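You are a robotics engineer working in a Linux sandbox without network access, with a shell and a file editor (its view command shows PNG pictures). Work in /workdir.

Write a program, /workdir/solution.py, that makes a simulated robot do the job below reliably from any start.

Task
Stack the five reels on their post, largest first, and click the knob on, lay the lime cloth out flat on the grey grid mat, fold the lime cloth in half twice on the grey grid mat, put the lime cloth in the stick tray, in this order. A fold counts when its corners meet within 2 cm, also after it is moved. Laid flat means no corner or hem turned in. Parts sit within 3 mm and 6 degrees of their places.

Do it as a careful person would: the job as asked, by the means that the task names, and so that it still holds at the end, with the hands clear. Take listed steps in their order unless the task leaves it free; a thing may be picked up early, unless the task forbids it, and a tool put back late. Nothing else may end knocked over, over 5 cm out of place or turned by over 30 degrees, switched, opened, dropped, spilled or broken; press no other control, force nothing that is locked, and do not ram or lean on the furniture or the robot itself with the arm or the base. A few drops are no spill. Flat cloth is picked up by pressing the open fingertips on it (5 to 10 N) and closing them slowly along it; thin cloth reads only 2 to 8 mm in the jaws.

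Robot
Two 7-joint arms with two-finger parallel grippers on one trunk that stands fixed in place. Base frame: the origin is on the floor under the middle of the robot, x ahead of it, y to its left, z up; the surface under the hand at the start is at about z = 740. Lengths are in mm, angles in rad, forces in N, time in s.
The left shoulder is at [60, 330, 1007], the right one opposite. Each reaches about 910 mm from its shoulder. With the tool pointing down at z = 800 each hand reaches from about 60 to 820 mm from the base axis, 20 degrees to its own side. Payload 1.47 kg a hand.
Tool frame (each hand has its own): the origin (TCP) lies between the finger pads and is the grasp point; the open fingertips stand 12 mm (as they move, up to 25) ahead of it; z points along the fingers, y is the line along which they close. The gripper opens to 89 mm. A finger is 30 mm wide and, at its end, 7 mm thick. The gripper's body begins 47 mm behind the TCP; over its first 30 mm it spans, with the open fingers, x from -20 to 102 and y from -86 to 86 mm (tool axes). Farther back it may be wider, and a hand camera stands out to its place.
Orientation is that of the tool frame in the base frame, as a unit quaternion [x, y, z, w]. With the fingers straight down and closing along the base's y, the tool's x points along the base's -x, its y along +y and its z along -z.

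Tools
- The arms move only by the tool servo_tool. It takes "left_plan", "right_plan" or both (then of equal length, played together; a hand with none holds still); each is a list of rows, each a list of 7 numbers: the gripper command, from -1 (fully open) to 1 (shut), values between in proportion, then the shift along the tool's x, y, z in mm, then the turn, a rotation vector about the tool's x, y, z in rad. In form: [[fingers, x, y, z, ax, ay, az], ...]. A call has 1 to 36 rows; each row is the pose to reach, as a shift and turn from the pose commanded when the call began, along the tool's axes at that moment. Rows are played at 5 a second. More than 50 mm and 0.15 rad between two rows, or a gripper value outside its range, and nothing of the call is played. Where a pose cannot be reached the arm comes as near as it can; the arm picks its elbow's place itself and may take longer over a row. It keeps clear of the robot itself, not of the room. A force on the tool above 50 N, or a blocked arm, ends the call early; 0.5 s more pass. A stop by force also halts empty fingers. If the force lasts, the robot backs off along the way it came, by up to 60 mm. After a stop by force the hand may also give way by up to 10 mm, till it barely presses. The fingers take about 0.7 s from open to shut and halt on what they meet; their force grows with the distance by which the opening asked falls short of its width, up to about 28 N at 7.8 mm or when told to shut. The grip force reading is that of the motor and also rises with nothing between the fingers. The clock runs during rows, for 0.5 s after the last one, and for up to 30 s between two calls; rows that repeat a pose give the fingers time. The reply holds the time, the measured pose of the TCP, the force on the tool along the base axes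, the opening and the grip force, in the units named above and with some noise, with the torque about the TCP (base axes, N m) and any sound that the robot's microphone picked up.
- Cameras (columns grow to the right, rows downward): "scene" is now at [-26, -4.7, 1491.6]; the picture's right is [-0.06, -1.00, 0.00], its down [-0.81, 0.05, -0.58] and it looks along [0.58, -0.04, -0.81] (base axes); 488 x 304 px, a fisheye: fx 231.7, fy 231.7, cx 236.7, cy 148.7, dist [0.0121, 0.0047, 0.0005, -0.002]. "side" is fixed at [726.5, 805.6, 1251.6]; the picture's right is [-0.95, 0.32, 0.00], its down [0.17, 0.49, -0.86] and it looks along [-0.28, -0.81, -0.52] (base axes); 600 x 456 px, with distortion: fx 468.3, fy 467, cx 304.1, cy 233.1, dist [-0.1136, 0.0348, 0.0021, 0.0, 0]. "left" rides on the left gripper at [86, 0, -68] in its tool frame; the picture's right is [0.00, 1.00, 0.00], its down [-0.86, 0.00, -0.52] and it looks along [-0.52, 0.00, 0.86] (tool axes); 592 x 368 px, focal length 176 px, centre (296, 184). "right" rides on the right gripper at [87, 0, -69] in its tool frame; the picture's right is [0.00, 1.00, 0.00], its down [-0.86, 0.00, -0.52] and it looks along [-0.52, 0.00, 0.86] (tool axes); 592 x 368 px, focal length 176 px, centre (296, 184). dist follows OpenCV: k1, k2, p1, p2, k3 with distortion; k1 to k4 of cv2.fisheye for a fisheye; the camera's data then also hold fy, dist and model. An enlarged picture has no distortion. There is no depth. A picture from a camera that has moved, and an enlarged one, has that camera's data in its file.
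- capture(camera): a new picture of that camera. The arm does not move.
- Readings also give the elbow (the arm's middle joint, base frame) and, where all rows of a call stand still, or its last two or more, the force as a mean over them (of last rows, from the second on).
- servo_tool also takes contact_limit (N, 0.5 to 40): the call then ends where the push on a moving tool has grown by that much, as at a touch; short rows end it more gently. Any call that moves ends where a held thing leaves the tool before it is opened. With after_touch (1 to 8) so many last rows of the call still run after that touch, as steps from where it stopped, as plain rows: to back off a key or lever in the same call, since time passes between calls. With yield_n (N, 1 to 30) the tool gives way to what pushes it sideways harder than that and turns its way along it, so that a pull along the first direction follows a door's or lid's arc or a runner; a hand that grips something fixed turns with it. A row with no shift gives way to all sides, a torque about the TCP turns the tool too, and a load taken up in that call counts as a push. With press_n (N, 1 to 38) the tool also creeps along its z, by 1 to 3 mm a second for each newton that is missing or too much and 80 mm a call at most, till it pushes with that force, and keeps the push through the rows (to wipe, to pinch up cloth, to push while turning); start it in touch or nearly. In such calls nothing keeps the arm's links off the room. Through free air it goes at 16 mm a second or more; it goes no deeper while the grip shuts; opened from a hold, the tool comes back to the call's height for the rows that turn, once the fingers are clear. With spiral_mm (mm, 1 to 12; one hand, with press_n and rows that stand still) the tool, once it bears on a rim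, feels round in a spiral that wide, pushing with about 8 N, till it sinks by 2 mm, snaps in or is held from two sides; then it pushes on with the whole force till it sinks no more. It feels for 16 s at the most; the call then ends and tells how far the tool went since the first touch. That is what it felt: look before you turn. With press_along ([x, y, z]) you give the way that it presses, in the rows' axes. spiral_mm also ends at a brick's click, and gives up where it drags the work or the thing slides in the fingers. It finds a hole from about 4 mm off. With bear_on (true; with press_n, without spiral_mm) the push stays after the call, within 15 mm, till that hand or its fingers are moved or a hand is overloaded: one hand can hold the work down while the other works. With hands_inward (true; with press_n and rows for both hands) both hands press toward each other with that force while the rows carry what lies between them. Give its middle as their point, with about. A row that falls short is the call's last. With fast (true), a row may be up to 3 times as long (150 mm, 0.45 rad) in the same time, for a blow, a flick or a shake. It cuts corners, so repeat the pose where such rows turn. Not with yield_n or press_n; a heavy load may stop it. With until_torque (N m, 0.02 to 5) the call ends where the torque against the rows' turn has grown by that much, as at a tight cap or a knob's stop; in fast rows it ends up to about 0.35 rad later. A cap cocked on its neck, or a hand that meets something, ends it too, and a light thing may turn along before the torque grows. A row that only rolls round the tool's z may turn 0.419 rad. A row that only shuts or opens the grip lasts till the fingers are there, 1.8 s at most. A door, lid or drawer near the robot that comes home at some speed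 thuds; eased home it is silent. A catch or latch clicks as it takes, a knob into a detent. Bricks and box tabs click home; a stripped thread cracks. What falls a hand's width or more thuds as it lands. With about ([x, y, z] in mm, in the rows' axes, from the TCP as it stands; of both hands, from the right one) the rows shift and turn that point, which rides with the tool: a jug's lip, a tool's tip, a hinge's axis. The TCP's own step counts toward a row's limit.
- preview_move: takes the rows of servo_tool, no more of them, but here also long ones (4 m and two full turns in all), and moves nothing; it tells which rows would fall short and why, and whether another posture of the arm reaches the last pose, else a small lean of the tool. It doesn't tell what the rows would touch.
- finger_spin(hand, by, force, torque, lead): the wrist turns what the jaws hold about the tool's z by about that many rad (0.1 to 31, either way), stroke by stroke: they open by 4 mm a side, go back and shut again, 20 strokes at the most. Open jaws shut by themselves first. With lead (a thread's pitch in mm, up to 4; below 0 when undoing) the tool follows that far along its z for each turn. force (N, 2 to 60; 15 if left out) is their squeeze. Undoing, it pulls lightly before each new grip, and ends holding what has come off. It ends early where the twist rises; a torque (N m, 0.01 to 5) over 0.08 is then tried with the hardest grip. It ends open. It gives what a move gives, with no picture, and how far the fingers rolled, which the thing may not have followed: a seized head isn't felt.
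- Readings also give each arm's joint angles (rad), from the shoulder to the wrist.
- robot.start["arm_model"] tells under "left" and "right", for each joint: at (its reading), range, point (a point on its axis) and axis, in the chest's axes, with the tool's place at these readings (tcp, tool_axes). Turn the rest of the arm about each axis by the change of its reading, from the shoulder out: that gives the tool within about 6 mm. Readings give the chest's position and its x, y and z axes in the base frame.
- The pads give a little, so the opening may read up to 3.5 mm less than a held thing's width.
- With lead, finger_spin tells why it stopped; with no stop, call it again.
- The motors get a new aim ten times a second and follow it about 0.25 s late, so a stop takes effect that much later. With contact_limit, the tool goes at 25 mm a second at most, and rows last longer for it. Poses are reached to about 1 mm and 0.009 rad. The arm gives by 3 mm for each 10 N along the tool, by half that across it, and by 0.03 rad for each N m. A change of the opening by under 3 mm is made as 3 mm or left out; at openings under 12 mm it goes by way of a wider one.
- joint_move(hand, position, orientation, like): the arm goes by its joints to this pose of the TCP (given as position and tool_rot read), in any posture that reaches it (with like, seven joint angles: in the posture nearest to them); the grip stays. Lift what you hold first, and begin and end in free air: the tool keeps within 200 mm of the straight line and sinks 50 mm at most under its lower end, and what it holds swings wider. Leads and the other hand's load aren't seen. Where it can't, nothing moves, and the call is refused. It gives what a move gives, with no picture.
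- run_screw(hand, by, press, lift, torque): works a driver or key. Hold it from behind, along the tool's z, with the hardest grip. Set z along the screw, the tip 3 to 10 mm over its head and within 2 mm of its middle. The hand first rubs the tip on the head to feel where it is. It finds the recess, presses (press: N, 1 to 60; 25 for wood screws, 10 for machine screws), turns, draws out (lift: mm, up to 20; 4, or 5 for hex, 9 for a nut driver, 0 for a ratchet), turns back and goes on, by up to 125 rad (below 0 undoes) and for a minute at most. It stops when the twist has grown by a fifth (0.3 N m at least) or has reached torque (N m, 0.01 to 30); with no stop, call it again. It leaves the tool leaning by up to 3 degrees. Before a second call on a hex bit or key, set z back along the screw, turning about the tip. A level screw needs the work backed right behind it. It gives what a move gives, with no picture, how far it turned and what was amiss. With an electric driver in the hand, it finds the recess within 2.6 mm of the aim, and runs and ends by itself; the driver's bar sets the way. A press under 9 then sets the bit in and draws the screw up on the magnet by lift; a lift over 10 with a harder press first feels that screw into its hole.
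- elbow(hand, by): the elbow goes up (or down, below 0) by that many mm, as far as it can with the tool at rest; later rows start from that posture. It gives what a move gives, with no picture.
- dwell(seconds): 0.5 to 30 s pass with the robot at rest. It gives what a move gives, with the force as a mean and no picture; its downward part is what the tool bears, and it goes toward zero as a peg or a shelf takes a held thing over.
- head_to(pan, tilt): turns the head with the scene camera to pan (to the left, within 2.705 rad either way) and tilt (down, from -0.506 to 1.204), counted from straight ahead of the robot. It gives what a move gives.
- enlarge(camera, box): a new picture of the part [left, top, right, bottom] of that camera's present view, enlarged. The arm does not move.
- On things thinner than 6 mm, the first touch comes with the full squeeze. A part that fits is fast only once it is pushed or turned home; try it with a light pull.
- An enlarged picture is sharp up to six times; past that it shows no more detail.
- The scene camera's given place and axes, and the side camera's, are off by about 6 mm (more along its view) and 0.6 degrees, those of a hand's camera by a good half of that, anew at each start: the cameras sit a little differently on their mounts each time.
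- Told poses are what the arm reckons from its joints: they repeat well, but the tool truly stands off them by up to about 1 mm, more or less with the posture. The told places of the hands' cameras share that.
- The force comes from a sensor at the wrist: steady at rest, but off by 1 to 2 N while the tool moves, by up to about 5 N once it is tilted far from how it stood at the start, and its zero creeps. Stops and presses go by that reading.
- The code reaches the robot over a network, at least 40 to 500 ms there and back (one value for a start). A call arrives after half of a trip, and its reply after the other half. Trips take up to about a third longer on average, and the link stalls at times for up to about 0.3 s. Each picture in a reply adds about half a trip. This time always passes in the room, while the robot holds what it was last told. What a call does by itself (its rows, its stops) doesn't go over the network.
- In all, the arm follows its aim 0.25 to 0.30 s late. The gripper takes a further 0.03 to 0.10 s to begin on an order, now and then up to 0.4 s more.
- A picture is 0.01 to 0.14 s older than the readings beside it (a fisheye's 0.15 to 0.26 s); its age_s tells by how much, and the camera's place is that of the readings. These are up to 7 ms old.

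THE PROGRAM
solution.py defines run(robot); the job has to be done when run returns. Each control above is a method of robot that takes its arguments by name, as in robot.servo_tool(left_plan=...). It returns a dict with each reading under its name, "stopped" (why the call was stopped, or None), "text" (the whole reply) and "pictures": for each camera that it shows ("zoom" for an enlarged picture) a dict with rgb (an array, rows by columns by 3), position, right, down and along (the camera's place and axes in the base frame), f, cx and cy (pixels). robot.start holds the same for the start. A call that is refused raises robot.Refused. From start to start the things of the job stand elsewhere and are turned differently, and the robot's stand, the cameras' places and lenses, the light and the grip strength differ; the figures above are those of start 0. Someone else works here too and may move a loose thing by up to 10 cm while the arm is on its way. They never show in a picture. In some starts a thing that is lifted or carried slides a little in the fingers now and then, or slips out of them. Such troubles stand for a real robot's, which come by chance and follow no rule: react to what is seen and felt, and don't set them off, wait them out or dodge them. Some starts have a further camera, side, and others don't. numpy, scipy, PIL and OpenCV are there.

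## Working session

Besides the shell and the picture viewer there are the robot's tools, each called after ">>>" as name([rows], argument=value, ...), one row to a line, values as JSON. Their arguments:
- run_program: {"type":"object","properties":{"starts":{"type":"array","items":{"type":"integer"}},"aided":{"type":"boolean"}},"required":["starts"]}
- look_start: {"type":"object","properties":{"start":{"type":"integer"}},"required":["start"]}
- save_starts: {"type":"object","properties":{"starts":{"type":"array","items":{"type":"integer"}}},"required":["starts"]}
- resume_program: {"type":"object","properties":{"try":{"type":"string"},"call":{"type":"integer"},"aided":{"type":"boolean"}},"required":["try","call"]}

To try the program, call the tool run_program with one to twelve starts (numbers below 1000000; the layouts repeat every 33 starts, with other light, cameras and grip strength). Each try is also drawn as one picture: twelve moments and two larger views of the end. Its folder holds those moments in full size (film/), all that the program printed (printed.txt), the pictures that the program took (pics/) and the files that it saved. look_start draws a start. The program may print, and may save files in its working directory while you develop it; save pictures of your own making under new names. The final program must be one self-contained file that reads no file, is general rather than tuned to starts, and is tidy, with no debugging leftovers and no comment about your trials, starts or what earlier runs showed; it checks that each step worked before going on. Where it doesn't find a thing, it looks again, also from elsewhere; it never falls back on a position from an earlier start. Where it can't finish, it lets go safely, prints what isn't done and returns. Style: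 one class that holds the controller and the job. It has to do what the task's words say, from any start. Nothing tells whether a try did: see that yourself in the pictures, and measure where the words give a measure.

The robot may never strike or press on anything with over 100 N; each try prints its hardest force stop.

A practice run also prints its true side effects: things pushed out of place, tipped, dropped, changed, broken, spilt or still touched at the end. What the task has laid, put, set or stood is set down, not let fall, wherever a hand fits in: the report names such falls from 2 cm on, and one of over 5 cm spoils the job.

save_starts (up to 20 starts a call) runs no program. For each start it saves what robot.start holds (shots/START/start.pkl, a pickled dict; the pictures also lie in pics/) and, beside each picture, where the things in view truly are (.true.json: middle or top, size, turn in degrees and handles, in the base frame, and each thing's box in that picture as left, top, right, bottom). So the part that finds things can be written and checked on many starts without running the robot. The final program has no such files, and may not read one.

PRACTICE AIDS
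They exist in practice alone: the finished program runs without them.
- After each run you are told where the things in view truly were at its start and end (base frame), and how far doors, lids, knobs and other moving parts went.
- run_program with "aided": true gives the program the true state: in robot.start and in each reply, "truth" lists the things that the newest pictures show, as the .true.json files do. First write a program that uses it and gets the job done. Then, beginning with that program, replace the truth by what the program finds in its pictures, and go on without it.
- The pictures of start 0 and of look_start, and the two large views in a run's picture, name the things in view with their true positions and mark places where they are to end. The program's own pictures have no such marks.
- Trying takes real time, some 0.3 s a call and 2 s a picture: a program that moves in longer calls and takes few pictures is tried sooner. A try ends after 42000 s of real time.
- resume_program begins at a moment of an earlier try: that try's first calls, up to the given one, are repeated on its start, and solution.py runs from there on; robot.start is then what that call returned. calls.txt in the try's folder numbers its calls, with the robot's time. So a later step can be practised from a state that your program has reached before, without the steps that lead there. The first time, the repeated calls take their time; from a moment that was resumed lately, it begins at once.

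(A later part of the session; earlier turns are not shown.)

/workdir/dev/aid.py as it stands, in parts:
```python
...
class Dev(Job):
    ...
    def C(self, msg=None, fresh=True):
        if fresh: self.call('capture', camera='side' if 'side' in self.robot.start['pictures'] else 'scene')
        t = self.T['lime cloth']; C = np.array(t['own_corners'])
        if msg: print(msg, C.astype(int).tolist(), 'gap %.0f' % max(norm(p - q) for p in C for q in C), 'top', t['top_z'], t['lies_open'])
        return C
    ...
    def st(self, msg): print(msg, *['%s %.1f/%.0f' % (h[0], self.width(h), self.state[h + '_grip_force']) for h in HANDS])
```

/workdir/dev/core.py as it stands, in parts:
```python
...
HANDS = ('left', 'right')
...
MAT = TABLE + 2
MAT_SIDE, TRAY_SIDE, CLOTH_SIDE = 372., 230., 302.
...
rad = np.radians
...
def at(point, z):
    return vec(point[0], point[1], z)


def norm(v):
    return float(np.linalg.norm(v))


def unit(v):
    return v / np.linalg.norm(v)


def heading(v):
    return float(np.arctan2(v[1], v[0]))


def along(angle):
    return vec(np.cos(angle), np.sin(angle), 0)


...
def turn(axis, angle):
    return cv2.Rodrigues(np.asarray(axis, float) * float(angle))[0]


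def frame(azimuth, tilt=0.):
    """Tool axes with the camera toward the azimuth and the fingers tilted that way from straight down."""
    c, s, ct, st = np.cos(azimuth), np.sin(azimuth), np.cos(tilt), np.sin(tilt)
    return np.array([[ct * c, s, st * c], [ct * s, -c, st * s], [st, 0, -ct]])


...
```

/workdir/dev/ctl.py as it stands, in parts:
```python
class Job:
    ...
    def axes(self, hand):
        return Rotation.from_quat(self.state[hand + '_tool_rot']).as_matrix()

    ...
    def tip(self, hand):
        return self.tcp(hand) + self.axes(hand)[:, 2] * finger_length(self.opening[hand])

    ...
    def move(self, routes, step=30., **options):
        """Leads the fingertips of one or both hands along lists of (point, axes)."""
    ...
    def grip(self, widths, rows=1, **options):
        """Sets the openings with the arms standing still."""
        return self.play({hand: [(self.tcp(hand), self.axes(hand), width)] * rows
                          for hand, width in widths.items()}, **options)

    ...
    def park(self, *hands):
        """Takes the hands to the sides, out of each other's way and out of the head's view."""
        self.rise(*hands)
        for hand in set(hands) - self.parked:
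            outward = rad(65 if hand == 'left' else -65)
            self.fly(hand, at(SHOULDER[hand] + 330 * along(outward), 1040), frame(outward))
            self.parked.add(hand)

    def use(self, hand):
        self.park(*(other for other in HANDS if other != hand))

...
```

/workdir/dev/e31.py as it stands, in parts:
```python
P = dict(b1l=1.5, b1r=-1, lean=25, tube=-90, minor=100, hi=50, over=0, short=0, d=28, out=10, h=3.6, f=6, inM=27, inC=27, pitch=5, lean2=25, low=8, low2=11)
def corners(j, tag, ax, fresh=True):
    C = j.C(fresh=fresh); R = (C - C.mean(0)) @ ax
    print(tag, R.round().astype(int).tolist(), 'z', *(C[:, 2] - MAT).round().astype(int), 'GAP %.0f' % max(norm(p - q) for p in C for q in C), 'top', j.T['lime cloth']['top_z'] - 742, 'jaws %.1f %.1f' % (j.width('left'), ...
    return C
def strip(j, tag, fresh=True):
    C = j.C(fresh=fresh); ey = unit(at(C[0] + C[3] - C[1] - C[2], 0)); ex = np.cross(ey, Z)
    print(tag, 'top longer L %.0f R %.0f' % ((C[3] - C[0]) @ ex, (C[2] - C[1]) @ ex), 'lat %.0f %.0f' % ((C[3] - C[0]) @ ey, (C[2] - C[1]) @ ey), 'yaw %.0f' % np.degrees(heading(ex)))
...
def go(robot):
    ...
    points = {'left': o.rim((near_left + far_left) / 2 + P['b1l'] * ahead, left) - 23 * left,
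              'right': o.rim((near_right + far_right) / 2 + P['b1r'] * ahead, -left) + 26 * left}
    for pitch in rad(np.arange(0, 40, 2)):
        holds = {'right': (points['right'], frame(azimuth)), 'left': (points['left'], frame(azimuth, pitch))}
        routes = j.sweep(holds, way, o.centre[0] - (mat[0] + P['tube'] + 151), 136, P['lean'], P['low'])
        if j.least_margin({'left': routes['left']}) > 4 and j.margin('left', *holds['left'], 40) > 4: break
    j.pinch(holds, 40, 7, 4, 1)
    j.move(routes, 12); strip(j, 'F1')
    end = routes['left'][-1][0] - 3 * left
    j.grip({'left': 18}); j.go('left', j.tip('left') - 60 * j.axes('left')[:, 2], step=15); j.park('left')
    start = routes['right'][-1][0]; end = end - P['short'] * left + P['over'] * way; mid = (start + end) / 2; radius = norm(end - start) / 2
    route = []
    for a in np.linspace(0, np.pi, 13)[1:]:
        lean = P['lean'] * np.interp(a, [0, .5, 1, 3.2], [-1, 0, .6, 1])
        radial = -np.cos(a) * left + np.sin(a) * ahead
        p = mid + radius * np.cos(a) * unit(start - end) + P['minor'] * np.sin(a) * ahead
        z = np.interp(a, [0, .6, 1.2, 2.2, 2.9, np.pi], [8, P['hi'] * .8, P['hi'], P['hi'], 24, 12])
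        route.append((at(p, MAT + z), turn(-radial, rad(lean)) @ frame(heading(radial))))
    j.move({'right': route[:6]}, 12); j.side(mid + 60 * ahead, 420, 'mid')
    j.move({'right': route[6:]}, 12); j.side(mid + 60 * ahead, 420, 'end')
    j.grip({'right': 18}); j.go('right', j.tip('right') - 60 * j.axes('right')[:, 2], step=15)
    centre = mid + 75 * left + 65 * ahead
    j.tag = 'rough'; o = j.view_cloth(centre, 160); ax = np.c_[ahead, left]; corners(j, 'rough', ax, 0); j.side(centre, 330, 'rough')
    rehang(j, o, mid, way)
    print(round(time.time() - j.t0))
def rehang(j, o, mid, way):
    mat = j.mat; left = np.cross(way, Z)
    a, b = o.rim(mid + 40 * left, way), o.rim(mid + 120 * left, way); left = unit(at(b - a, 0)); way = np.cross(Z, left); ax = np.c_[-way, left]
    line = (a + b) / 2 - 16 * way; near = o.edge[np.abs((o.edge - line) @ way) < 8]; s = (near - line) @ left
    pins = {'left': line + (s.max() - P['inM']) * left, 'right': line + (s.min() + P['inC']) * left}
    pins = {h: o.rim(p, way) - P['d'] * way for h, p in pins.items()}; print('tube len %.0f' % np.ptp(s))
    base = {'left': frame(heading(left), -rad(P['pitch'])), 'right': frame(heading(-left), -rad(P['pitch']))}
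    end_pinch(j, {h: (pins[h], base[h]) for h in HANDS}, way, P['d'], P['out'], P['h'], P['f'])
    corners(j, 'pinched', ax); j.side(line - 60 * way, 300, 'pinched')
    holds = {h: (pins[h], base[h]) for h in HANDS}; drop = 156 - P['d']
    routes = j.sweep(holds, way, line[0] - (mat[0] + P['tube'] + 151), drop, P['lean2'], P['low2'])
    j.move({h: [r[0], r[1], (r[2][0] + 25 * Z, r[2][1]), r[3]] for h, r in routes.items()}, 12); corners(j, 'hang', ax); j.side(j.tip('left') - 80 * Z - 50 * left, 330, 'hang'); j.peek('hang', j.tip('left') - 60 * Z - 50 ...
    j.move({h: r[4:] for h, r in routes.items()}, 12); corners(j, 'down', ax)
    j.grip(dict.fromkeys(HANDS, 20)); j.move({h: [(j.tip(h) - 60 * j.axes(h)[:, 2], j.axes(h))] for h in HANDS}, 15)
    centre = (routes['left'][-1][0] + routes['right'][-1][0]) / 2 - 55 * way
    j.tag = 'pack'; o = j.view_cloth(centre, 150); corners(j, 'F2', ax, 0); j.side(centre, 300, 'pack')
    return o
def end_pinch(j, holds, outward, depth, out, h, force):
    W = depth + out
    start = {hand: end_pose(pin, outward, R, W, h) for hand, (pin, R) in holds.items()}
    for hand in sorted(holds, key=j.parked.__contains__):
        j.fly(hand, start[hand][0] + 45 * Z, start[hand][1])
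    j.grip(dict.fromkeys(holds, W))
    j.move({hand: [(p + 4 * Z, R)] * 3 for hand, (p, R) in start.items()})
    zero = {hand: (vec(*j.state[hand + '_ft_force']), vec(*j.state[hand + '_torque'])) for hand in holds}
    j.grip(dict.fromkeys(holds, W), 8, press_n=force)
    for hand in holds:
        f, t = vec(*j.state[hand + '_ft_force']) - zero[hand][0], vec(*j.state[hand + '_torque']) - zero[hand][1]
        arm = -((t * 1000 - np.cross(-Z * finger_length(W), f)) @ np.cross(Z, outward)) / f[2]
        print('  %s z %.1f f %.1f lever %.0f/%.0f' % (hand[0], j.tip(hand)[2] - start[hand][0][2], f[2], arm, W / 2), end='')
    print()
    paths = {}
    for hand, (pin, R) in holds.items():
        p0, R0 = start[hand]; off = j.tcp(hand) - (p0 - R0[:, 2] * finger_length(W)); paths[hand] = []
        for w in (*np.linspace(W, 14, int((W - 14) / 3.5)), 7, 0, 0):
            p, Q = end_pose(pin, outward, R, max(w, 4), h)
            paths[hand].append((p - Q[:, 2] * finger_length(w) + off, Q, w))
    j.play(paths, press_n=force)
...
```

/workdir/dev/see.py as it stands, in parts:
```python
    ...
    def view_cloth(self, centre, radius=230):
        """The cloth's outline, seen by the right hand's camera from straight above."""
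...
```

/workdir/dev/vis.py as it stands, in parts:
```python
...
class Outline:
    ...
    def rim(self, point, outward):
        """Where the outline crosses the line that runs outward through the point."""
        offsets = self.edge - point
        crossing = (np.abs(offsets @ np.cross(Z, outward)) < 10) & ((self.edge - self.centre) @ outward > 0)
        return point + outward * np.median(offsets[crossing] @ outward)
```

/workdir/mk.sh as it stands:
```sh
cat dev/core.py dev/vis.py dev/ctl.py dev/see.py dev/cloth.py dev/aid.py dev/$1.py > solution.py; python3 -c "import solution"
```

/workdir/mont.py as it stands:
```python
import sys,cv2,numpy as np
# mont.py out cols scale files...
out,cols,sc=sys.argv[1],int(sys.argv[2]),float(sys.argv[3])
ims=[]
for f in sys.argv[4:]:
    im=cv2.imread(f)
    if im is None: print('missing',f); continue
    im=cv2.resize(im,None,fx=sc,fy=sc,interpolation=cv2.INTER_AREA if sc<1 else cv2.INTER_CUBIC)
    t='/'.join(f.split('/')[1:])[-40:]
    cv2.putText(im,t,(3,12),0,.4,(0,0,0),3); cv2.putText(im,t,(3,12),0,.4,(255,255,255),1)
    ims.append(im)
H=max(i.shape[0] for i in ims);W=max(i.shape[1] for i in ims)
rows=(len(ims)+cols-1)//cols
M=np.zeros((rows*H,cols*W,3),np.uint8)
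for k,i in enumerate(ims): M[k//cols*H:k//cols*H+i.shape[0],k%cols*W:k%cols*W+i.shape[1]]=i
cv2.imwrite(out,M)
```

```bash
cd /workdir && sed -n '/def to_tray/,$p' dev/cloth_v1.py; cat dev/e21.py
```

```text
    def to_tray(self, outline, way):
        """Pinches the middle of the last fold, swings the pack round and draws it over the rim into the tray."""
        hand, (tray, yaw) = 'left', self.tray
        corners, entry = outline.corners(way), along(yaw + np.pi / 2)
        way = np.cross(unit(corners[3] - corners[2]), Z)
        edge = outline.rim(corners[2:].mean(0), way)
        axes, width = frame(heading(way) - np.pi / 2), P['t_in'] + P['t_out']
        self.lower({hand: (edge + (P['t_out'] - P['t_in']) / 2 * way, axes)}, width, 4)
        self.grip({hand: width}, 4, press_n=P['t_f'])
        start = self.tcp(hand)
        self.play({hand: [(start - P['t_still'] * (width - opening) / 2 * way, axes, opening)
                          for opening in (*np.linspace(width, 14, 6)[1:], 0, 0)]}, press_n=P['t_f'])
        self.note('tray shut')
        pivot, before = self.tip(hand) - 75 * way, at(tray, MAT) - (TRAY_SIDE / 2 + 40) * entry
        route = [(self.tip(hand) + 8 * way, 30, way, 10)]
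        for share in np.linspace(.1, 1, 10):
            facing = turn(Z, share * wrap(heading(entry) - heading(way))) @ way
            route.append((pivot + (8 + 20 * share) * way * (1 - share) + 75 * facing + 20 * share * entry, 30 + 15 * share, facing, 15))
        route += [(before, 80, entry, 30), (tray - 60 * entry, 80, entry, 30), (tray, 56, entry, 30),
                  (tray + 40 * entry, 33, entry, 30), (tray + 66 * entry, 18, entry, 30)]
        route = [(at(point, MAT + height), turn(np.cross(Z, facing), rad(lean)) @ frame(heading(facing) - np.pi / 2, rad(8 * (height > 45 or lean > 15))))
                 for point, height, facing, lean in route]
        self.move({hand: route[:11]}, 12)
        self.note('tray turned')
        self.move({hand: route[11:]}, 12)
        self.grip({hand: 24})
        self.move({hand: [(self.tip(hand) + P['t_stroke'] * entry - back * self.axes(hand)[:, 2], self.axes(hand)) for back in (0, 80)]}, 20)
        return entry
import pickle, time
np.set_printoptions(precision=1, suppress=True, linewidth=200)
class Dev(Job):
    T = {}; shots = []
    def call(self, name, **k):
        r = super().call(name, **k)
        for t in r.get('truth', []): self.T[t['name'] + ('_top' if 'top' in t else '')] = t
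        if r.get('stopped'): print('  stop:', name, r['stopped'][:80])
        if 'out of reach' in r['text']: print('  SHORT', name)
        return r
    def keep(self, tag, cam, pic):
        self.shots.append(dict(tag=tag, cam=cam, pic=pic, T=dict(self.T), tcp=self.tcp(cam) if cam in HANDS else None, tool=self.axes(cam) if cam in HANDS else None))
    def plan_grasp(self, part):
        cyl = self.obstacles(part); best = []
        for hand in HANDS:
            for tilt in rad([30, 38, 46]):
                for az in rad(np.arange(-180, 180, 15)):
                    R = frame(az, tilt); tip = self.grasp_tip(part['place'], az, tilt)
                    s = stretch(hand, tip - R[:, 2] * 22, R)
                    if s > ARM_REACH - 3: continue
                    c = min(self.clearance(tip + Z * dz, R, 2 * part['radius'] + 16, cyl) for dz in (0, 50))
                    off = abs(wrap(az - heading(tip - SHOULDER[hand])))
                    best.append((min(c, 12) * 3 - off * 6 - (tilt - rad(30)) * 30 - max(s - 520, 0) * .04, hand, az, tilt, c))
        for _, hand, az, tilt, c in sorted(best, reverse=True):
            if self.posture(hand, self.grasp_tip(part['place'], az, tilt), frame(az, tilt)) is not None: return hand, az, tilt, c
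    def grasp_tip(self, place, az, tilt):
        return at(place, TABLE + 3.5) - along(az) * 7 + frame(az, tilt)[:, 0] * 15
    def plan_place(self, hand, tilt):
        out = heading(self.post - SHOULDER[hand]); cyl = self.obstacles(self.post)
        for d in rad([0, 20, -20, 40, -40, 60, -60, 80, -80, 100, -100]):
            R = frame(out + d, tilt)
            if all(self.posture(hand, at(self.post, z) - along(out + d) * back, R) is not None for z, back in ((765, 0), (TRAVEL, 60))) and self.clearance(at(self.post, 765), R, 70, cyl) > 5: return out + d
def run(robot):
    j = Dev(robot); t0 = time.time()
    for t in robot.start['truth']: j.T[t['name'] + ('_top' if 'top' in t else '')] = t
    j.note_hand_cameras(); j.park(*HANDS); j.turn_head(-.15, .9)
    j.keep('head', 'scene', j.head_view)
    for x in (420, 790):
        for y in (-520, -130, 260): j.keep('survey', 'scene', j.look('scene', vec(x, y, 750), 260))
    T = j.T
    j.post = vec(*T['ribbon post']['centre']); j.mat = vec(*T['grey grid mat_top']['top']); j.tray = (vec(*T['stick tray']['centre']), rad(T['stick tray']['yaw']))
    names = [c + ' satin reel' for c in ('purple', 'orange', 'red', 'teal', 'pink')] + ['post knob']
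    j.parts = [dict(name=n, place=vec(*T[n]['centre']), radius=T[n]['size'][0] / 2, height=T[n]['size'][2]) for n in names]
    for hand in HANDS:
        j.use(hand); out = heading(j.post - SHOULDER[hand]); j.grip({hand: 0})
        first = True
        for z, d, dx in ((880, -80, 0), (880, 0, 0), (880, 80, 0), (990, 80, 0), (990, -80, 0), (900, 0, -90)):
            R = frame(out + rad(d)); p = j.within_reach(hand, at(j.post, z) + along(out) * dx, R)
            j.fly(hand, p, R) if first else j.go(hand, p, R)
            first = False
            j.keep('cal', hand, j.look(hand, at(j.post, BASE_TOP), 65))
    print('cal done', round(time.time() - t0), j.state['clock'])
    for part in list(j.parts):
        hand, az, tilt, c = j.plan_grasp(part); R = frame(az, tilt); top = TABLE + part['height']; knob = part['height'] == 20
        j.use(hand); j.grip({hand: 2 * part['radius'] + 16})
        j.fly(hand, j.grasp_tip(part['place'], az, tilt) + Z * 50, R)
        j.keep('part ' + part['name'], hand, j.look(hand, at(part['place'], top), 55))
        moved = vec(*T[part['name']]['centre']) - part['place']
        if norm(moved) > 3: print('MOVED', moved); part['place'] += moved; j.go(hand, j.grasp_tip(part['place'], az, tilt) + Z * 50, R)
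        j.go(hand, j.grasp_tip(part['place'], az, tilt), R, step=15, contact_limit=6)
        j.grip({hand: 0}); w = j.width(hand)
        held = (at(part['place'], top) - j.tcp(hand)) @ j.axes(hand)
        j.parts.remove(part)
        pa = j.plan_place(hand, tilt); R = frame(pa, tilt)
        def tip_for(p): return p - R @ held + R[:, 2] * finger_length(0)
        j.fly(hand, tip_for(at(j.post, ROD_TOP + part['height'] + 25)) - along(pa) * 60, R)
        j.keep('held ' + part['name'], hand, j.look(hand, j.tcp(hand) + j.axes(hand) @ held, 40))
        e = vec(*T[part['name']]['centre']) + Z * part['height'] / 2 - j.tcp(hand) - j.axes(hand) @ held
        j.keep('post', hand, j.look(hand, at(j.post, BASE_TOP), 65))
        j.post = vec(*T['ribbon post']['centre'])
        j.move({hand: [(tip_for(at(j.post, ROD_TOP + part['height'] + 15)), R), (tip_for(at(j.post, ROD_TOP + part['height'] + 5)), R)]})
        seat = BASE_TOP + j.stacked * REEL_HEIGHT + part['height']
        j.go(hand, tip_for(at(j.post, seat - 3)), R, step=5, contact_limit=6)
        z = (j.tcp(hand) + j.axes(hand) @ held)[2]
        print(part['name'][:6], hand, np.degrees([az, tilt, pa]), 'clear %.0f' % c, 'w', w, j.width(hand), 'err', e, 'top-seat %.1f' % (z - seat), j.state[hand + '_ft_force'], np.array(j.state[hand + '_joint angles']))
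        if knob:
            for f in (15, 25):
                j.grip({hand: 0}, 8, press_n=f, press_along=(-Z @ j.axes(hand)).tolist())
                print(f, (j.tcp(hand) + j.axes(hand) @ held)[2], j.width(hand), [l for l in j.state['text'].split('\n') if 'sound' in l or 'click' in l], [k for k in j.state if not k.startswith(('left', 'right'))])
        j.grip({hand: 2 * part['radius'] + 16})
        j.go(hand, j.tip(hand) - along(pa) * 30 + Z * 12); j.rise(hand); j.stacked += 1
    j.park(*HANDS)
    j.keep('done', 'scene', j.look('scene', at(j.post, 800), 110))
    print([(T[n]['centre'], T[n]['tilt']) for n in names], round(time.time() - t0))
    pickle.dump(j.shots, open('shots.pkl', 'wb'))
```

```bash
cd /workdir && python3 - <<'E'
s=open('dev/e31.py').read()
head=s[:s.index("    end = routes['left'][-1][0] - 3 * left")]
tail=s[s.index("def end_pinch"):s.index("PAR = ")]
mid='''    ax = np.c_[ahead, left]
    def let_go(hand, w=18): j.grip({hand: w}); j.go(hand, j.tip(hand) - 60 * j.axes(hand)[:, 2], step=15)
    ends = {h: routes[h][-1][0] for h in HANDS}
    let_go('left')
    if P['mode'] == 3:
        let_go('right'); j.tag = 'strip'; o = j.view_cloth((ends['left'] + ends['right']) / 2 + 70 * ahead, 190); strip(j, 'F1 free', 0)
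        nl, nr, fr, fl = o.corners(ahead); pin = o.rim(nl - 26 * left, way) - 24 * way
        end_pinch(j, {'right': (pin, frame(heading(left)))}, way, 24, 8, 2, 6); strip(j, 'tube held'); j.st('')
        start = pin; end = o.rim(nr + (26 - P['extra']) * left, way) - 16 * way
    else:
        j.park('left'); start, end = ends['right'], ends['left'] + (P['extra'] - 3) * left
    swing(j, 'right', start, end, ahead); let_go('right')
    mid = (start + end) / 2; outward = unit(at(start - end, 0)); centre = mid - 75 * outward + 65 * ahead
    j.tag = 'pack'; o = j.view_cloth(centre, 150); corners(j, 'F2', ax, 0)
    tray, yaw = j.tray; entry = along(yaw + np.pi / 2)
    if P['mode'] == 1:
        outward = take(j, 'right', o, outward, 1); place = turn_pack(j, 'right', outward, entry); let_go('right', 24); outward = entry
        o = j.view_cloth(place - 50 * entry, 150); corners(j, 'turned free', np.c_[np.cross(Z, entry), -entry], 0)
    outward = take(j, 'left', o, outward, 1 if P['mode'] == 2 else -1)
    if P['mode'] == 2: turn_pack(j, 'left', outward, entry)
    bx = np.c_[np.cross(Z, entry), -entry] * (-1 if P['mode'] == 3 else 1)
    side = np.sign(j.axes('left')[:, 0] @ np.cross(Z, entry)); high = P['t_high']; before = at(tray, MAT) - (TRAY_SIDE / 2 + 35) * entry
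    route = [(before - 15 * entry, 20, 30), (before, high, 35), (tray - 60 * entry, high, 35), (tray, high - 10, 35), (tray + 35 * entry, 28, 30), (tray + 52 * entry, 14, 25)]
    route = [(at(p, MAT + z), turn(np.cross(Z, entry), rad(lean)) @ frame(heading(entry) + side * np.pi / 2)) for p, z, lean in route]
    j.move({'left': route[:3]}, 12); corners(j, 'rim', bx); j.side(before, 400, 'rim')
    j.move({'left': route[3:]}, 12); corners(j, 'in', bx)
    let_go('left', 24); j.park('left'); C = corners(j, 'TRAY', bx); print((C.mean(0) - tray) @ bx); j.peek('tray', tray, 150); j.side(tray, 330, 'tray')
    print(round(time.time() - j.t0))
def take(j, hand, o, outward, side):
    c = o.corners(outward); outward = np.cross(unit(c[3] - c[2]), Z); edge = o.rim(c[2:].mean(0), outward)
    j.use(hand); end_pinch(j, {hand: (edge - P['t_in'] * outward, frame(heading(outward) + side * np.pi / 2))}, outward, P['t_in'], 8, P['t_h'], 6)
    j.go(hand, j.tip(hand) + 6 * Z)
    corners(j, 'loop held', np.c_[np.cross(Z, outward), -outward] * (-1 if P['mode'] == 3 else 1)); j.side(edge, 300, 'held')
    return outward
def turn_pack(j, hand, outward, entry):
    side = np.sign(j.axes(hand)[:, 0] @ np.cross(Z, outward)); tip = j.tip(hand); r = P['radius']
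    angle = (heading(entry) - heading(outward)) % (2 * np.pi) - (2 * np.pi if P['via'] < 0 else 0)
    first = tip + P['back'] * outward; goal = at(j.tray[0], MAT) - (TRAY_SIDE / 2 + 75) * entry
    route = [(tip + 20 * outward, outward), (first, outward)]
    for s in np.linspace(0, 1, 13)[1:]:
        facing = turn(Z, s * angle) @ outward
        route.append(((1 - s * s) * (first - r * outward) + s * s * (goal - r * entry) + r * facing, facing))
    route = [(at(p, MAT + 11), turn(np.cross(Z, f), rad(20)) @ frame(heading(f) + side * np.pi / 2)) for p, f in route]
    j.move({hand: route[:8]}, 12); j.side(j.tip(hand), 400, 'turning'); j.move({hand: route[8:]}, 12)
    corners(j, 'turned', np.c_[np.cross(Z, entry), -entry])
    return goal
def swing(j, hand, start, end, hemward):
    mid = (start + end) / 2; out = unit(at(start - end, 0)); radius = norm(at(end - start, 0)) / 2; sense = np.cross(out, hemward)[2]
    route = []
    for a in np.linspace(0, np.pi, 13)[1:]:
        lean = P['lean'] * np.interp(a, [0, .5, 1, 3.2], [-1, 0, .6, 1])
        radial = np.cos(a) * out + np.sin(a) * hemward
        p = mid + radius * np.cos(a) * out + P['minor'] * np.sin(a) * hemward
        z = np.interp(a, [0, .6, 1.2, 2.2, 2.9, np.pi], [8, P['hi'] * .8, P['hi'], P['hi'], 24, 12])
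        route.append((at(p, MAT + z), turn(-sense * radial, rad(lean)) @ frame(heading(radial))))
    j.move({hand: route}, 12)
'''
open('dev/e32.py','w').write(head+mid+tail+'''P.update(extra=11, t_in=50, t_h=3.5, t_high=55, radius=95, back=70, via=1, mode=1, hi=55)
PAR = {3: dict(mode=1), 7: dict(mode=2, via=-1, t_in=60, back=40), 9: dict(mode=1, t_in=40, via=-1), 0: dict(mode=3, extra=5)}
''')
E
sed -i "s/outward = take(j, 'left', o, outward, 1 if P\['mode'\] == 2 else -1)/outward = take(j, 'left', o, outward, 1 if P['mode'] == 2 else -1)/; s/outward = take(j, 'right', o, outward, 1)/outward = take(j, 'right', o, outward, 1 if P['via'] < 0 else 1)/" dev/e32.py; sh mk.sh e32
```

```text
(no output)
```

```bash
cd /workdir && python3 - <<'E'
s=open('dev/e32.py').read()
s=s.replace("take(j, 'right', o, outward, 1 if P['via'] < 0 else 1)","take(j, 'right', o, outward, P['via'])")
s=s.replace("goal = at(j.tray[0], MAT) - (TRAY_SIDE / 2 + 75) * entry","goal = at(j.tray[0], MAT) - (TRAY_SIDE / 2 + 85) * entry; goal[0] = min(goal[0], j.mat[0] + 10)")
s=s.replace("frame(heading(entry) + side * np.pi / 2)) for p, z, lean in route]","frame(heading(entry) + side * np.pi / 2, rad(10))) for p, z, lean in route]")
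s=s[:s.index("PAR = ")]+"PAR = {3: dict(mode=1, via=-1), 7: dict(mode=1, via=-1, t_in=62, back=30, radius=75), 9: dict(mode=1, t_in=40, via=-1, radius=115), 0: dict(mode=3, extra=5)}\n"
open('dev/e32.py','w').write(s)
E
sh mk.sh e32
```

```text
(no output)
```

>>> run_program(starts=[3,9,7,0], aided=true)

```text
start 3: the program ran to its end; ended at 182 s after 104 calls; force stops 0; side effects: none; picture: runs/048_start3/film.png
truly, at the start (base frame, mm): ribbon post middle [318.0, 161.0, 794.0], turned -91.0 degrees; purple satin reel middle [535.0, -385.0, 748.0], turned 10.0 degrees; orange satin reel middle [374.0, -50.0, 748.0], turned -8.0 degrees; red satin reel middle [377.0, -178.0, 748.0], turned 31.0 degrees; teal satin reel middle [489.0, 247.0, 748.0], turned -4.0 degrees; pink satin reel middle [544.0, -313.0, 748.0], turned 133.0 degrees; post knob middle [877.0, -278.0, 750.0], turned -115.0 degrees; lime cloth middle [628.0, -20.0, 742.0], its own corners [[460.0, 125.0, 743.0], [483.0, -177.0, 743.0], [786.0, -159.0, 743.0], [763.0, 142.0, 745.0]], 100% lying open; grey grid mat top [635.0, -55.0, 742.0], turned 90.0 degrees; stick tray top [666.0, 278.0, 744.0], turned -92.0 degrees; stick tray middle [666.0, 278.0, 752.0], turned -92.0 degrees
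truly, at the end (base frame, mm): ribbon post middle [318.0, 161.0, 794.0], turned -91.0 degrees; purple satin reel middle [535.0, -385.0, 748.0], turned 10.0 degrees; orange satin reel middle [374.0, -50.0, 748.0], turned -8.0 degrees; red satin reel middle [377.0, -178.0, 748.0], turned 31.0 degrees; teal satin reel middle [489.0, 247.0, 748.0], turned -4.0 degrees; pink satin reel middle [544.0, -313.0, 748.0], turned 133.0 degrees; post knob middle [877.0, -278.0, 750.0], turned -115.0 degrees; lime cloth middle [677.0, 291.0, 748.0], its own corners [[623.0, 189.0, 745.0], [615.0, 223.0, 748.0], [627.0, 207.0, 747.0], [629.0, 201.0, 747.0]], 28% lying open; grey grid mat top [635.0, -55.0, 742.0], turned 90.0 degrees; stick tray top [666.0, 279.0, 744.0], turned -92.0 degrees; brown shipping carton right bottom flap middle [412.0, 785.0, 745.0], turned to -0.0 degrees (shut 90.0, open 0.0); red tape gun middle [466.0, 594.0, 769.0], turned 10.0 degrees; brown shipping carton back bottom flap middle [408.0, 820.0, 752.0], turned to 0.0 degrees (shut 90.0, open 0.0)
truly, parts that move: brown shipping carton right bottom flap turns from 90 (shut) to 0 (open) degrees: -0 at the start, -0 to -0 on the way, -0 at the end; brown shipping carton back bottom flap turns from 90 (shut) to 0 (open) degrees: 0 at the start, 0 to 0 on the way, 0 at the end; brown shipping carton right top flap turns from 90 (shut) to 0 (open) degrees: -0 at the start, -0 to -0 on the way, -0 at the end
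{'mode': 1, 'via': -1}
F1 top longer L -4 R -0 lat -5 -2 yaw 5
F2 [[0, 3], [3, -3], [3, 2], [-5, -2]] z 1 4 3 2 GAP 9 top 23.0 jaws 18.0 18.0
  r z -0.4 f 5.4 lever 28/29
loop held [[1, 9], [3, -13], [0, 1], [-4, 4]] z 1 4 3 3 GAP 22 top 40.0 jaws 18.0 2.4
  SHORT servo_tool right hand out of reach, approached as far as the arm can: row 15 (row 15: the arm is stretched; sho
turned [[-4, 10], [12, -12], [-1, -1], [-7, 3]] z 1 4 3 3 GAP 28 top 44.0 jaws 18.0 2.4
  SHORT servo_tool right hand out of reach, approached as far as the arm can: row 1 (row 1: the arm is stretched; short
turned free [[-4, 10], [12, -12], [-1, -1], [-7, 3]] z 1 4 3 3 GAP 27 top 31.0 jaws 18.0 23.6
  l z 0.2 f 6.3 lever 33/29
loop held [[-1, 13], [7, -17], [-1, -1], [-5, 6]] z 1 4 3 3 GAP 32 top 43.0 jaws 4.8 23.6
rim [[-1, 16], [9, -17], [-2, -3], [-6, 4]] z 1 6 2 2 GAP 35 top 83.0 jaws 3.6 23.6
in [[0, 16], [8, -17], [-3, -3], [-5, 4]] z 3 6 5 5 GAP 35 top 47.0 jaws 4.0 23.6
TRAY [[0, 16], [9, -18], [-3, -2], [-6, 4]] z 3 6 5 5 GAP 35 top 32.0 jaws 24.0 23.6
[39.9 74.4]
489

start 9: the program ran to its end; ended at 199 s after 104 calls; force stops 0; side effects: none; picture: runs/048_start9/film.png
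truly, at the start (base frame, mm): ribbon post middle [397.0, 255.0, 794.0], turned -34.0 degrees; purple satin reel middle [553.0, -371.0, 748.0], turned 69.0 degrees; orange satin reel middle [419.0, 4.0, 748.0], turned 179.0 degrees; red satin reel middle [310.0, -262.0, 748.0], turned -68.0 degrees; teal satin reel middle [595.0, 181.0, 748.0], turned -41.0 degrees; pink satin reel middle [894.0, -367.0, 748.0], turned 137.0 degrees; post knob middle [711.0, -328.0, 750.0], turned -4.0 degrees; lime cloth middle [724.0, -100.0, 742.0], its own corners [[547.0, 34.0, 743.0], [590.0, -266.0, 743.0], [891.0, -228.0, 741.0], [848.0, 71.0, 745.0]], 100% lying open; grey grid mat top [685.0, -105.0, 742.0], turned 90.0 degrees; stick tray top [765.0, 238.0, 744.0], turned -95.0 degrees; stick tray middle [765.0, 238.0, 752.0], turned -95.0 degrees; yellow painting t-shirt middle [640.0, -719.0, 765.0], its own corners (two of the hem, then the upper outer ends) [[630.0, -742.0, 741.0], [624.0, -719.0, 793.0], [590.0, -803.0, 741.0], [600.0, -623.0, 741.0]], the middle of its top edge [767.0, -780.0, 747.0], 21% lying open; red tape gun middle [516.0, 544.0, 769.0], turned 10.0 degrees; shipping label middle [752.0, 525.0, 815.0], turned -90.0 degrees
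truly, at the end (base frame, mm): ribbon post middle [397.0, 255.0, 794.0], turned -34.0 degrees; purple satin reel middle [553.0, -371.0, 748.0], turned 69.0 degrees; orange satin reel middle [419.0, 4.0, 748.0], turned 179.0 degrees; red satin reel middle [310.0, -262.0, 748.0], turned -68.0 degrees; teal satin reel middle [595.0, 181.0, 748.0], turned -41.0 degrees; pink satin reel middle [894.0, -367.0, 748.0], turned 137.0 degrees; post knob middle [711.0, -328.0, 750.0], turned -4.0 degrees; lime cloth middle [776.0, 248.0, 748.0], its own corners [[713.0, 153.0, 745.0], [707.0, 185.0, 748.0], [716.0, 169.0, 747.0], [718.0, 163.0, 747.0]], 27% lying open; grey grid mat top [685.0, -105.0, 742.0], turned 90.0 degrees; stick tray top [765.0, 238.0, 744.0], turned -95.0 degrees; brown shipping carton right bottom flap middle [462.0, 735.0, 745.0], turned to -0.0 degrees (shut 90.0, open 0.0); brown shipping carton back bottom flap middle [458.0, 770.0, 752.0], turned to 0.0 degrees (shut 90.0, open 0.0)
truly, parts that move: brown shipping carton right bottom flap turns from 90 (shut) to 0 (open) degrees: -0 at the start, -0 to -0 on the way, -0 at the end; brown shipping carton back bottom flap turns from 90 (shut) to 0 (open) degrees: 0 at the start, 0 to 0 on the way, 0 at the end; brown shipping carton right top flap turns from 90 (shut) to 0 (open) degrees: -0 at the start, -0 to -0 on the way, -0 at the end
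{'mode': 1, 't_in': 40, 'via': -1, 'radius': 115}
F1 top longer L -3 R 1 lat -5 -3 yaw 5
F2 [[0, 5], [2, -5], [3, -1], [-5, 1]] z 1 4 2 2 GAP 10 top 25.0 jaws 18.5 17.8
  r z 0.1 f 6.0 lever 34/24
loop held [[0, 9], [4, -15], [1, 1], [-5, 5]] z 1 4 3 3 GAP 25 top 41.0 jaws 18.5 2.8
  SHORT servo_tool right hand out of reach, approached as far as the arm can: row 14 (row 14: the arm is stretched; sho
turned [[-6, 9], [14, -11], [0, 0], [-8, 2]] z 1 4 3 3 GAP 29 top 41.0 jaws 18.5 2.8
  SHORT servo_tool right hand out of reach, approached as far as the arm can: row 2 (row 2: the arm is stretched; short
turned free [[-6, 9], [14, -10], [0, 0], [-8, 2]] z 1 4 3 3 GAP 28 top 27.0 jaws 18.5 23.4
  l z -0.4 f 5.9 lever 27/24
loop held [[-1, 11], [8, -16], [-1, -1], [-6, 6]] z 1 4 3 3 GAP 28 top 39.0 jaws 5.9 23.4
rim [[-1, 13], [8, -16], [-2, -1], [-5, 5]] z 1 5 2 2 GAP 31 top 82.0 jaws 5.2 23.4
in [[-1, 15], [8, -18], [-2, -1], [-5, 4]] z 3 6 5 5 GAP 34 top 47.0 jaws 5.2 23.4
TRAY [[-1, 14], [8, -17], [-2, -2], [-5, 4]] z 3 6 5 5 GAP 33 top 29.0 jaws 24.1 23.4
[45.2 74.7]
512

start 7: the program ran to its end; ended at 189 s after 104 calls; force stops 0; side effects: none; picture: runs/048_start7/film.png
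truly, at the start (base frame, mm): ribbon post middle [380.0, 125.0, 794.0], turned 61.0 degrees; purple satin reel middle [544.0, -413.0, 748.0], turned -10.0 degrees; orange satin reel middle [396.0, 324.0, 748.0], turned 148.0 degrees; red satin reel middle [418.0, -192.0, 748.0], turned -58.0 degrees; teal satin reel middle [319.0, 295.0, 748.0], turned 52.0 degrees; pink satin reel middle [690.0, -275.0, 748.0], turned 98.0 degrees; post knob middle [479.0, -295.0, 750.0], turned -162.0 degrees; lime cloth middle [647.0, -50.0, 742.0], its own corners [[486.0, 103.0, 743.0], [495.0, -199.0, 743.0], [798.0, -197.0, 743.0], [790.0, 105.0, 745.0]], 100% lying open; grey grid mat top [635.0, -55.0, 742.0], turned 90.0 degrees; stick tray top [597.0, 295.0, 744.0], turned 93.0 degrees; stick tray middle [597.0, 295.0, 752.0], turned 93.0 degrees
truly, at the end (base frame, mm): ribbon post middle [380.0, 125.0, 794.0], turned 61.0 degrees; purple satin reel middle [544.0, -413.0, 748.0], turned -10.0 degrees; orange satin reel middle [396.0, 324.0, 748.0], turned 148.0 degrees; red satin reel middle [418.0, -192.0, 748.0], turned -58.0 degrees; teal satin reel middle [319.0, 295.0, 748.0], turned 52.0 degrees; pink satin reel middle [690.0, -275.0, 748.0], turned 98.0 degrees; post knob middle [479.0, -295.0, 750.0], turned -162.0 degrees; lime cloth middle [604.0, 322.0, 750.0], its own corners [[557.0, 212.0, 745.0], [538.0, 263.0, 748.0], [546.0, 249.0, 747.0], [556.0, 231.0, 748.0]], 27% lying open; grey grid mat top [635.0, -55.0, 742.0], turned 90.0 degrees; stick tray top [597.0, 295.0, 744.0], turned 93.0 degrees; brown shipping carton right bottom flap middle [412.0, 785.0, 745.0], turned to -0.0 degrees (shut 90.0, open 0.0); red tape gun middle [466.0, 594.0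, 769.0], turned 10.0 degrees; brown shipping carton back bottom flap middle [408.0, 820.0, 752.0], turned to 0.0 degrees (shut 90.0, open 0.0)
truly, parts that move: brown shipping carton right bottom flap turns from 90 (shut) to 0 (open) degrees: -0 at the start, -0 to -0 on the way, -0 at the end; brown shipping carton back bottom flap turns from 90 (shut) to 0 (open) degrees: 0 at the start, 0 to 0 on the way, 0 at the end; brown shipping carton right top flap turns from 90 (shut) to 0 (open) degrees: -0 at the start, -0 to -0 on the way, -0 at the end
{'mode': 1, 'via': -1, 't_in': 62, 'back': 30, 'radius': 75}
F1 top longer L -3 R -0 lat -4 -4 yaw 6
F2 [[-1, 5], [3, -6], [3, 0], [-5, 1]] z 1 4 2 2 GAP 11 top 26.0 jaws 18.1 18.1
  r z -0.3 f 5.9 lever 39/35
loop held [[-3, 15], [5, -19], [5, -6], [-7, 10]] z 0 5 2 4 GAP 35 top 44.0 jaws 18.1 4.8
  SHORT servo_tool right hand out of reach, approached as far as the arm can: row 16 (row 16: the arm is stretched; sho
turned [[-11, 14], [17, -18], [8, -6], [-14, 9]] z 1 4 2 4 GAP 43 top 43.0 jaws 18.1 2.2
  SHORT servo_tool right hand out of reach, approached as far as the arm can: row 2 (row 2: the arm is stretched; short
turned free [[-11, 14], [17, -17], [7, -6], [-13, 9]] z 1 4 2 4 GAP 42 top 26.0 jaws 18.1 23.7
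  l z -1.7 f 6.5 lever -1/35
loop held [[-5, 17], [8, -22], [5, -8], [-8, 12]] z 1 4 2 4 GAP 42 top 45.0 jaws 3.7 23.7
rim [[-7, 26], [10, -23], [3, -11], [-7, 9]] z 1 18 8 2 GAP 54 top 92.0 jaws 3.3 23.7
in [[-6, 28], [10, -25], [3, -11], [-6, 9]] z 3 6 5 7 GAP 55 top 54.0 jaws 3.7 23.7
TRAY [[-6, 27], [10, -25], [3, -10], [-6, 8]] z 3 6 5 6 GAP 55 top 38.0 jaws 24.4 23.7
[50.6 53.7]
508

start 0: the program ran to its end; ended at 196 s after 96 calls; force stops 0; side effects: none; picture: runs/048_start0/film.png
truly, at the start (base frame, mm): ribbon post middle [324.0, 98.0, 794.0], turned 93.0 degrees; purple satin reel middle [602.0, -403.0, 748.0], turned -164.0 degrees; orange satin reel middle [531.0, 229.0, 748.0], turned 4.0 degrees; red satin reel middle [585.0, -292.0, 748.0], turned 173.0 degrees; teal satin reel middle [460.0, 216.0, 748.0], turned -11.0 degrees; pink satin reel middle [362.0, -7.0, 748.0], turned -25.0 degrees; post knob middle [659.0, -323.0, 750.0], turned 85.0 degrees; lime cloth middle [669.0, -48.0, 742.0], its own corners [[505.0, 102.0, 743.0], [520.0, -200.0, 743.0], [823.0, -191.0, 743.0], [808.0, 111.0, 745.0]], 100% lying open; grey grid mat top [635.0, -55.0, 742.0], turned 90.0 degrees; stick tray top [735.0, 290.0, 744.0], turned -85.0 degrees; stick tray middle [735.0, 290.0, 752.0], turned -85.0 degrees
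truly, at the end (base frame, mm): ribbon post middle [324.0, 98.0, 794.0], turned 93.0 degrees; purple satin reel middle [602.0, -403.0, 748.0], turned -164.0 degrees; orange satin reel middle [531.0, 229.0, 748.0], turned 4.0 degrees; red satin reel middle [585.0, -292.0, 748.0], turned 173.0 degrees; teal satin reel middle [460.0, 216.0, 748.0], turned -11.0 degrees; pink satin reel middle [362.0, -7.0, 748.0], turned -25.0 degrees; post knob middle [659.0, -323.0, 750.0], turned 85.0 degrees; lime cloth middle [735.0, 300.0, 747.0], its own corners [[836.0, 268.0, 745.0], [817.0, 235.0, 745.0], [817.0, 232.0, 746.0], [823.0, 262.0, 745.0]], 30% lying open; grey grid mat top [635.0, -55.0, 742.0], turned 90.0 degrees; stick tray top [735.0, 292.0, 744.0], turned -85.0 degrees; brown shipping carton right bottom flap middle [412.0, 785.0, 745.0], turned to -0.0 degrees (shut 90.0, open 0.0); red tape gun middle [466.0, 594.0, 769.0], turned 10.0 degrees; brown shipping carton back bottom flap middle [408.0, 820.0, 752.0], turned to 0.0 degrees (shut 90.0, open 0.0)
truly, parts that move: brown shipping carton right bottom flap turns from 90 (shut) to 0 (open) degrees: -0 at the start, -0 to -0 on the way, -0 at the end; brown shipping carton back bottom flap turns from 90 (shut) to 0 (open) degrees: 0 at the start, 0 to 0 on the way, 0 at the end; brown shipping carton right top flap turns from 90 (shut) to 0 (open) degrees: -0 at the start, -0 to -0 on the way, -0 at the end
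{'mode': 3, 'extra': 5}
F1 top longer L -4 R 2 lat -4 -3 yaw 5
F1 free top longer L -4 R 2 lat -5 -2 yaw 5
  r z 0.4 f 6.4 lever 14/16
tube held top longer L -4 R 2 lat -4 -3 yaw 4
 l 17.8/0 r 8.0/5
F2 [[9, -7], [-5, 6], [-4, 2], [0, -1]] z 4 1 1 3 GAP 19 top 23.0 jaws 17.8 17.8
  l z -0.2 f 6.3 lever 31/29
loop held [[11, 7], [-6, -4], [-5, -9], [0, 5]] z 4 1 2 3 GAP 23 top 37.0 jaws 3.1 17.8
rim [[14, 15], [-8, -13], [-7, -15], [1, 13]] z 13 1 1 7 GAP 39 top 80.0 jaws 2.8 17.8
in [[14, 18], [-8, -15], [-7, -16], [1, 13]] z 4 3 4 3 GAP 40 top 44.0 jaws 2.8 17.8
TRAY [[14, 18], [-7, -14], [-8, -17], [1, 13]] z 3 3 4 3 GAP 41 top 22.0 jaws 24.1 17.8
[ 84.4 -48.3]
442
```

```bash
cd /workdir && ls runs/048_start3 | grep '^v' | tr '\n' ' '; python3 mont.py pics/m.png 4 0.75 runs/048_start3/v{03,04,05,06,07,08,09,10}*.png runs/048_start9/v{04,07,08,10}*.png
```

```text
v01_look.png v02_look.png v03_pack.png v04_held.png v05_turning.png v06_pack.png v07_held.png v08_rim.png v09_tray.png v10_tray.png 
```

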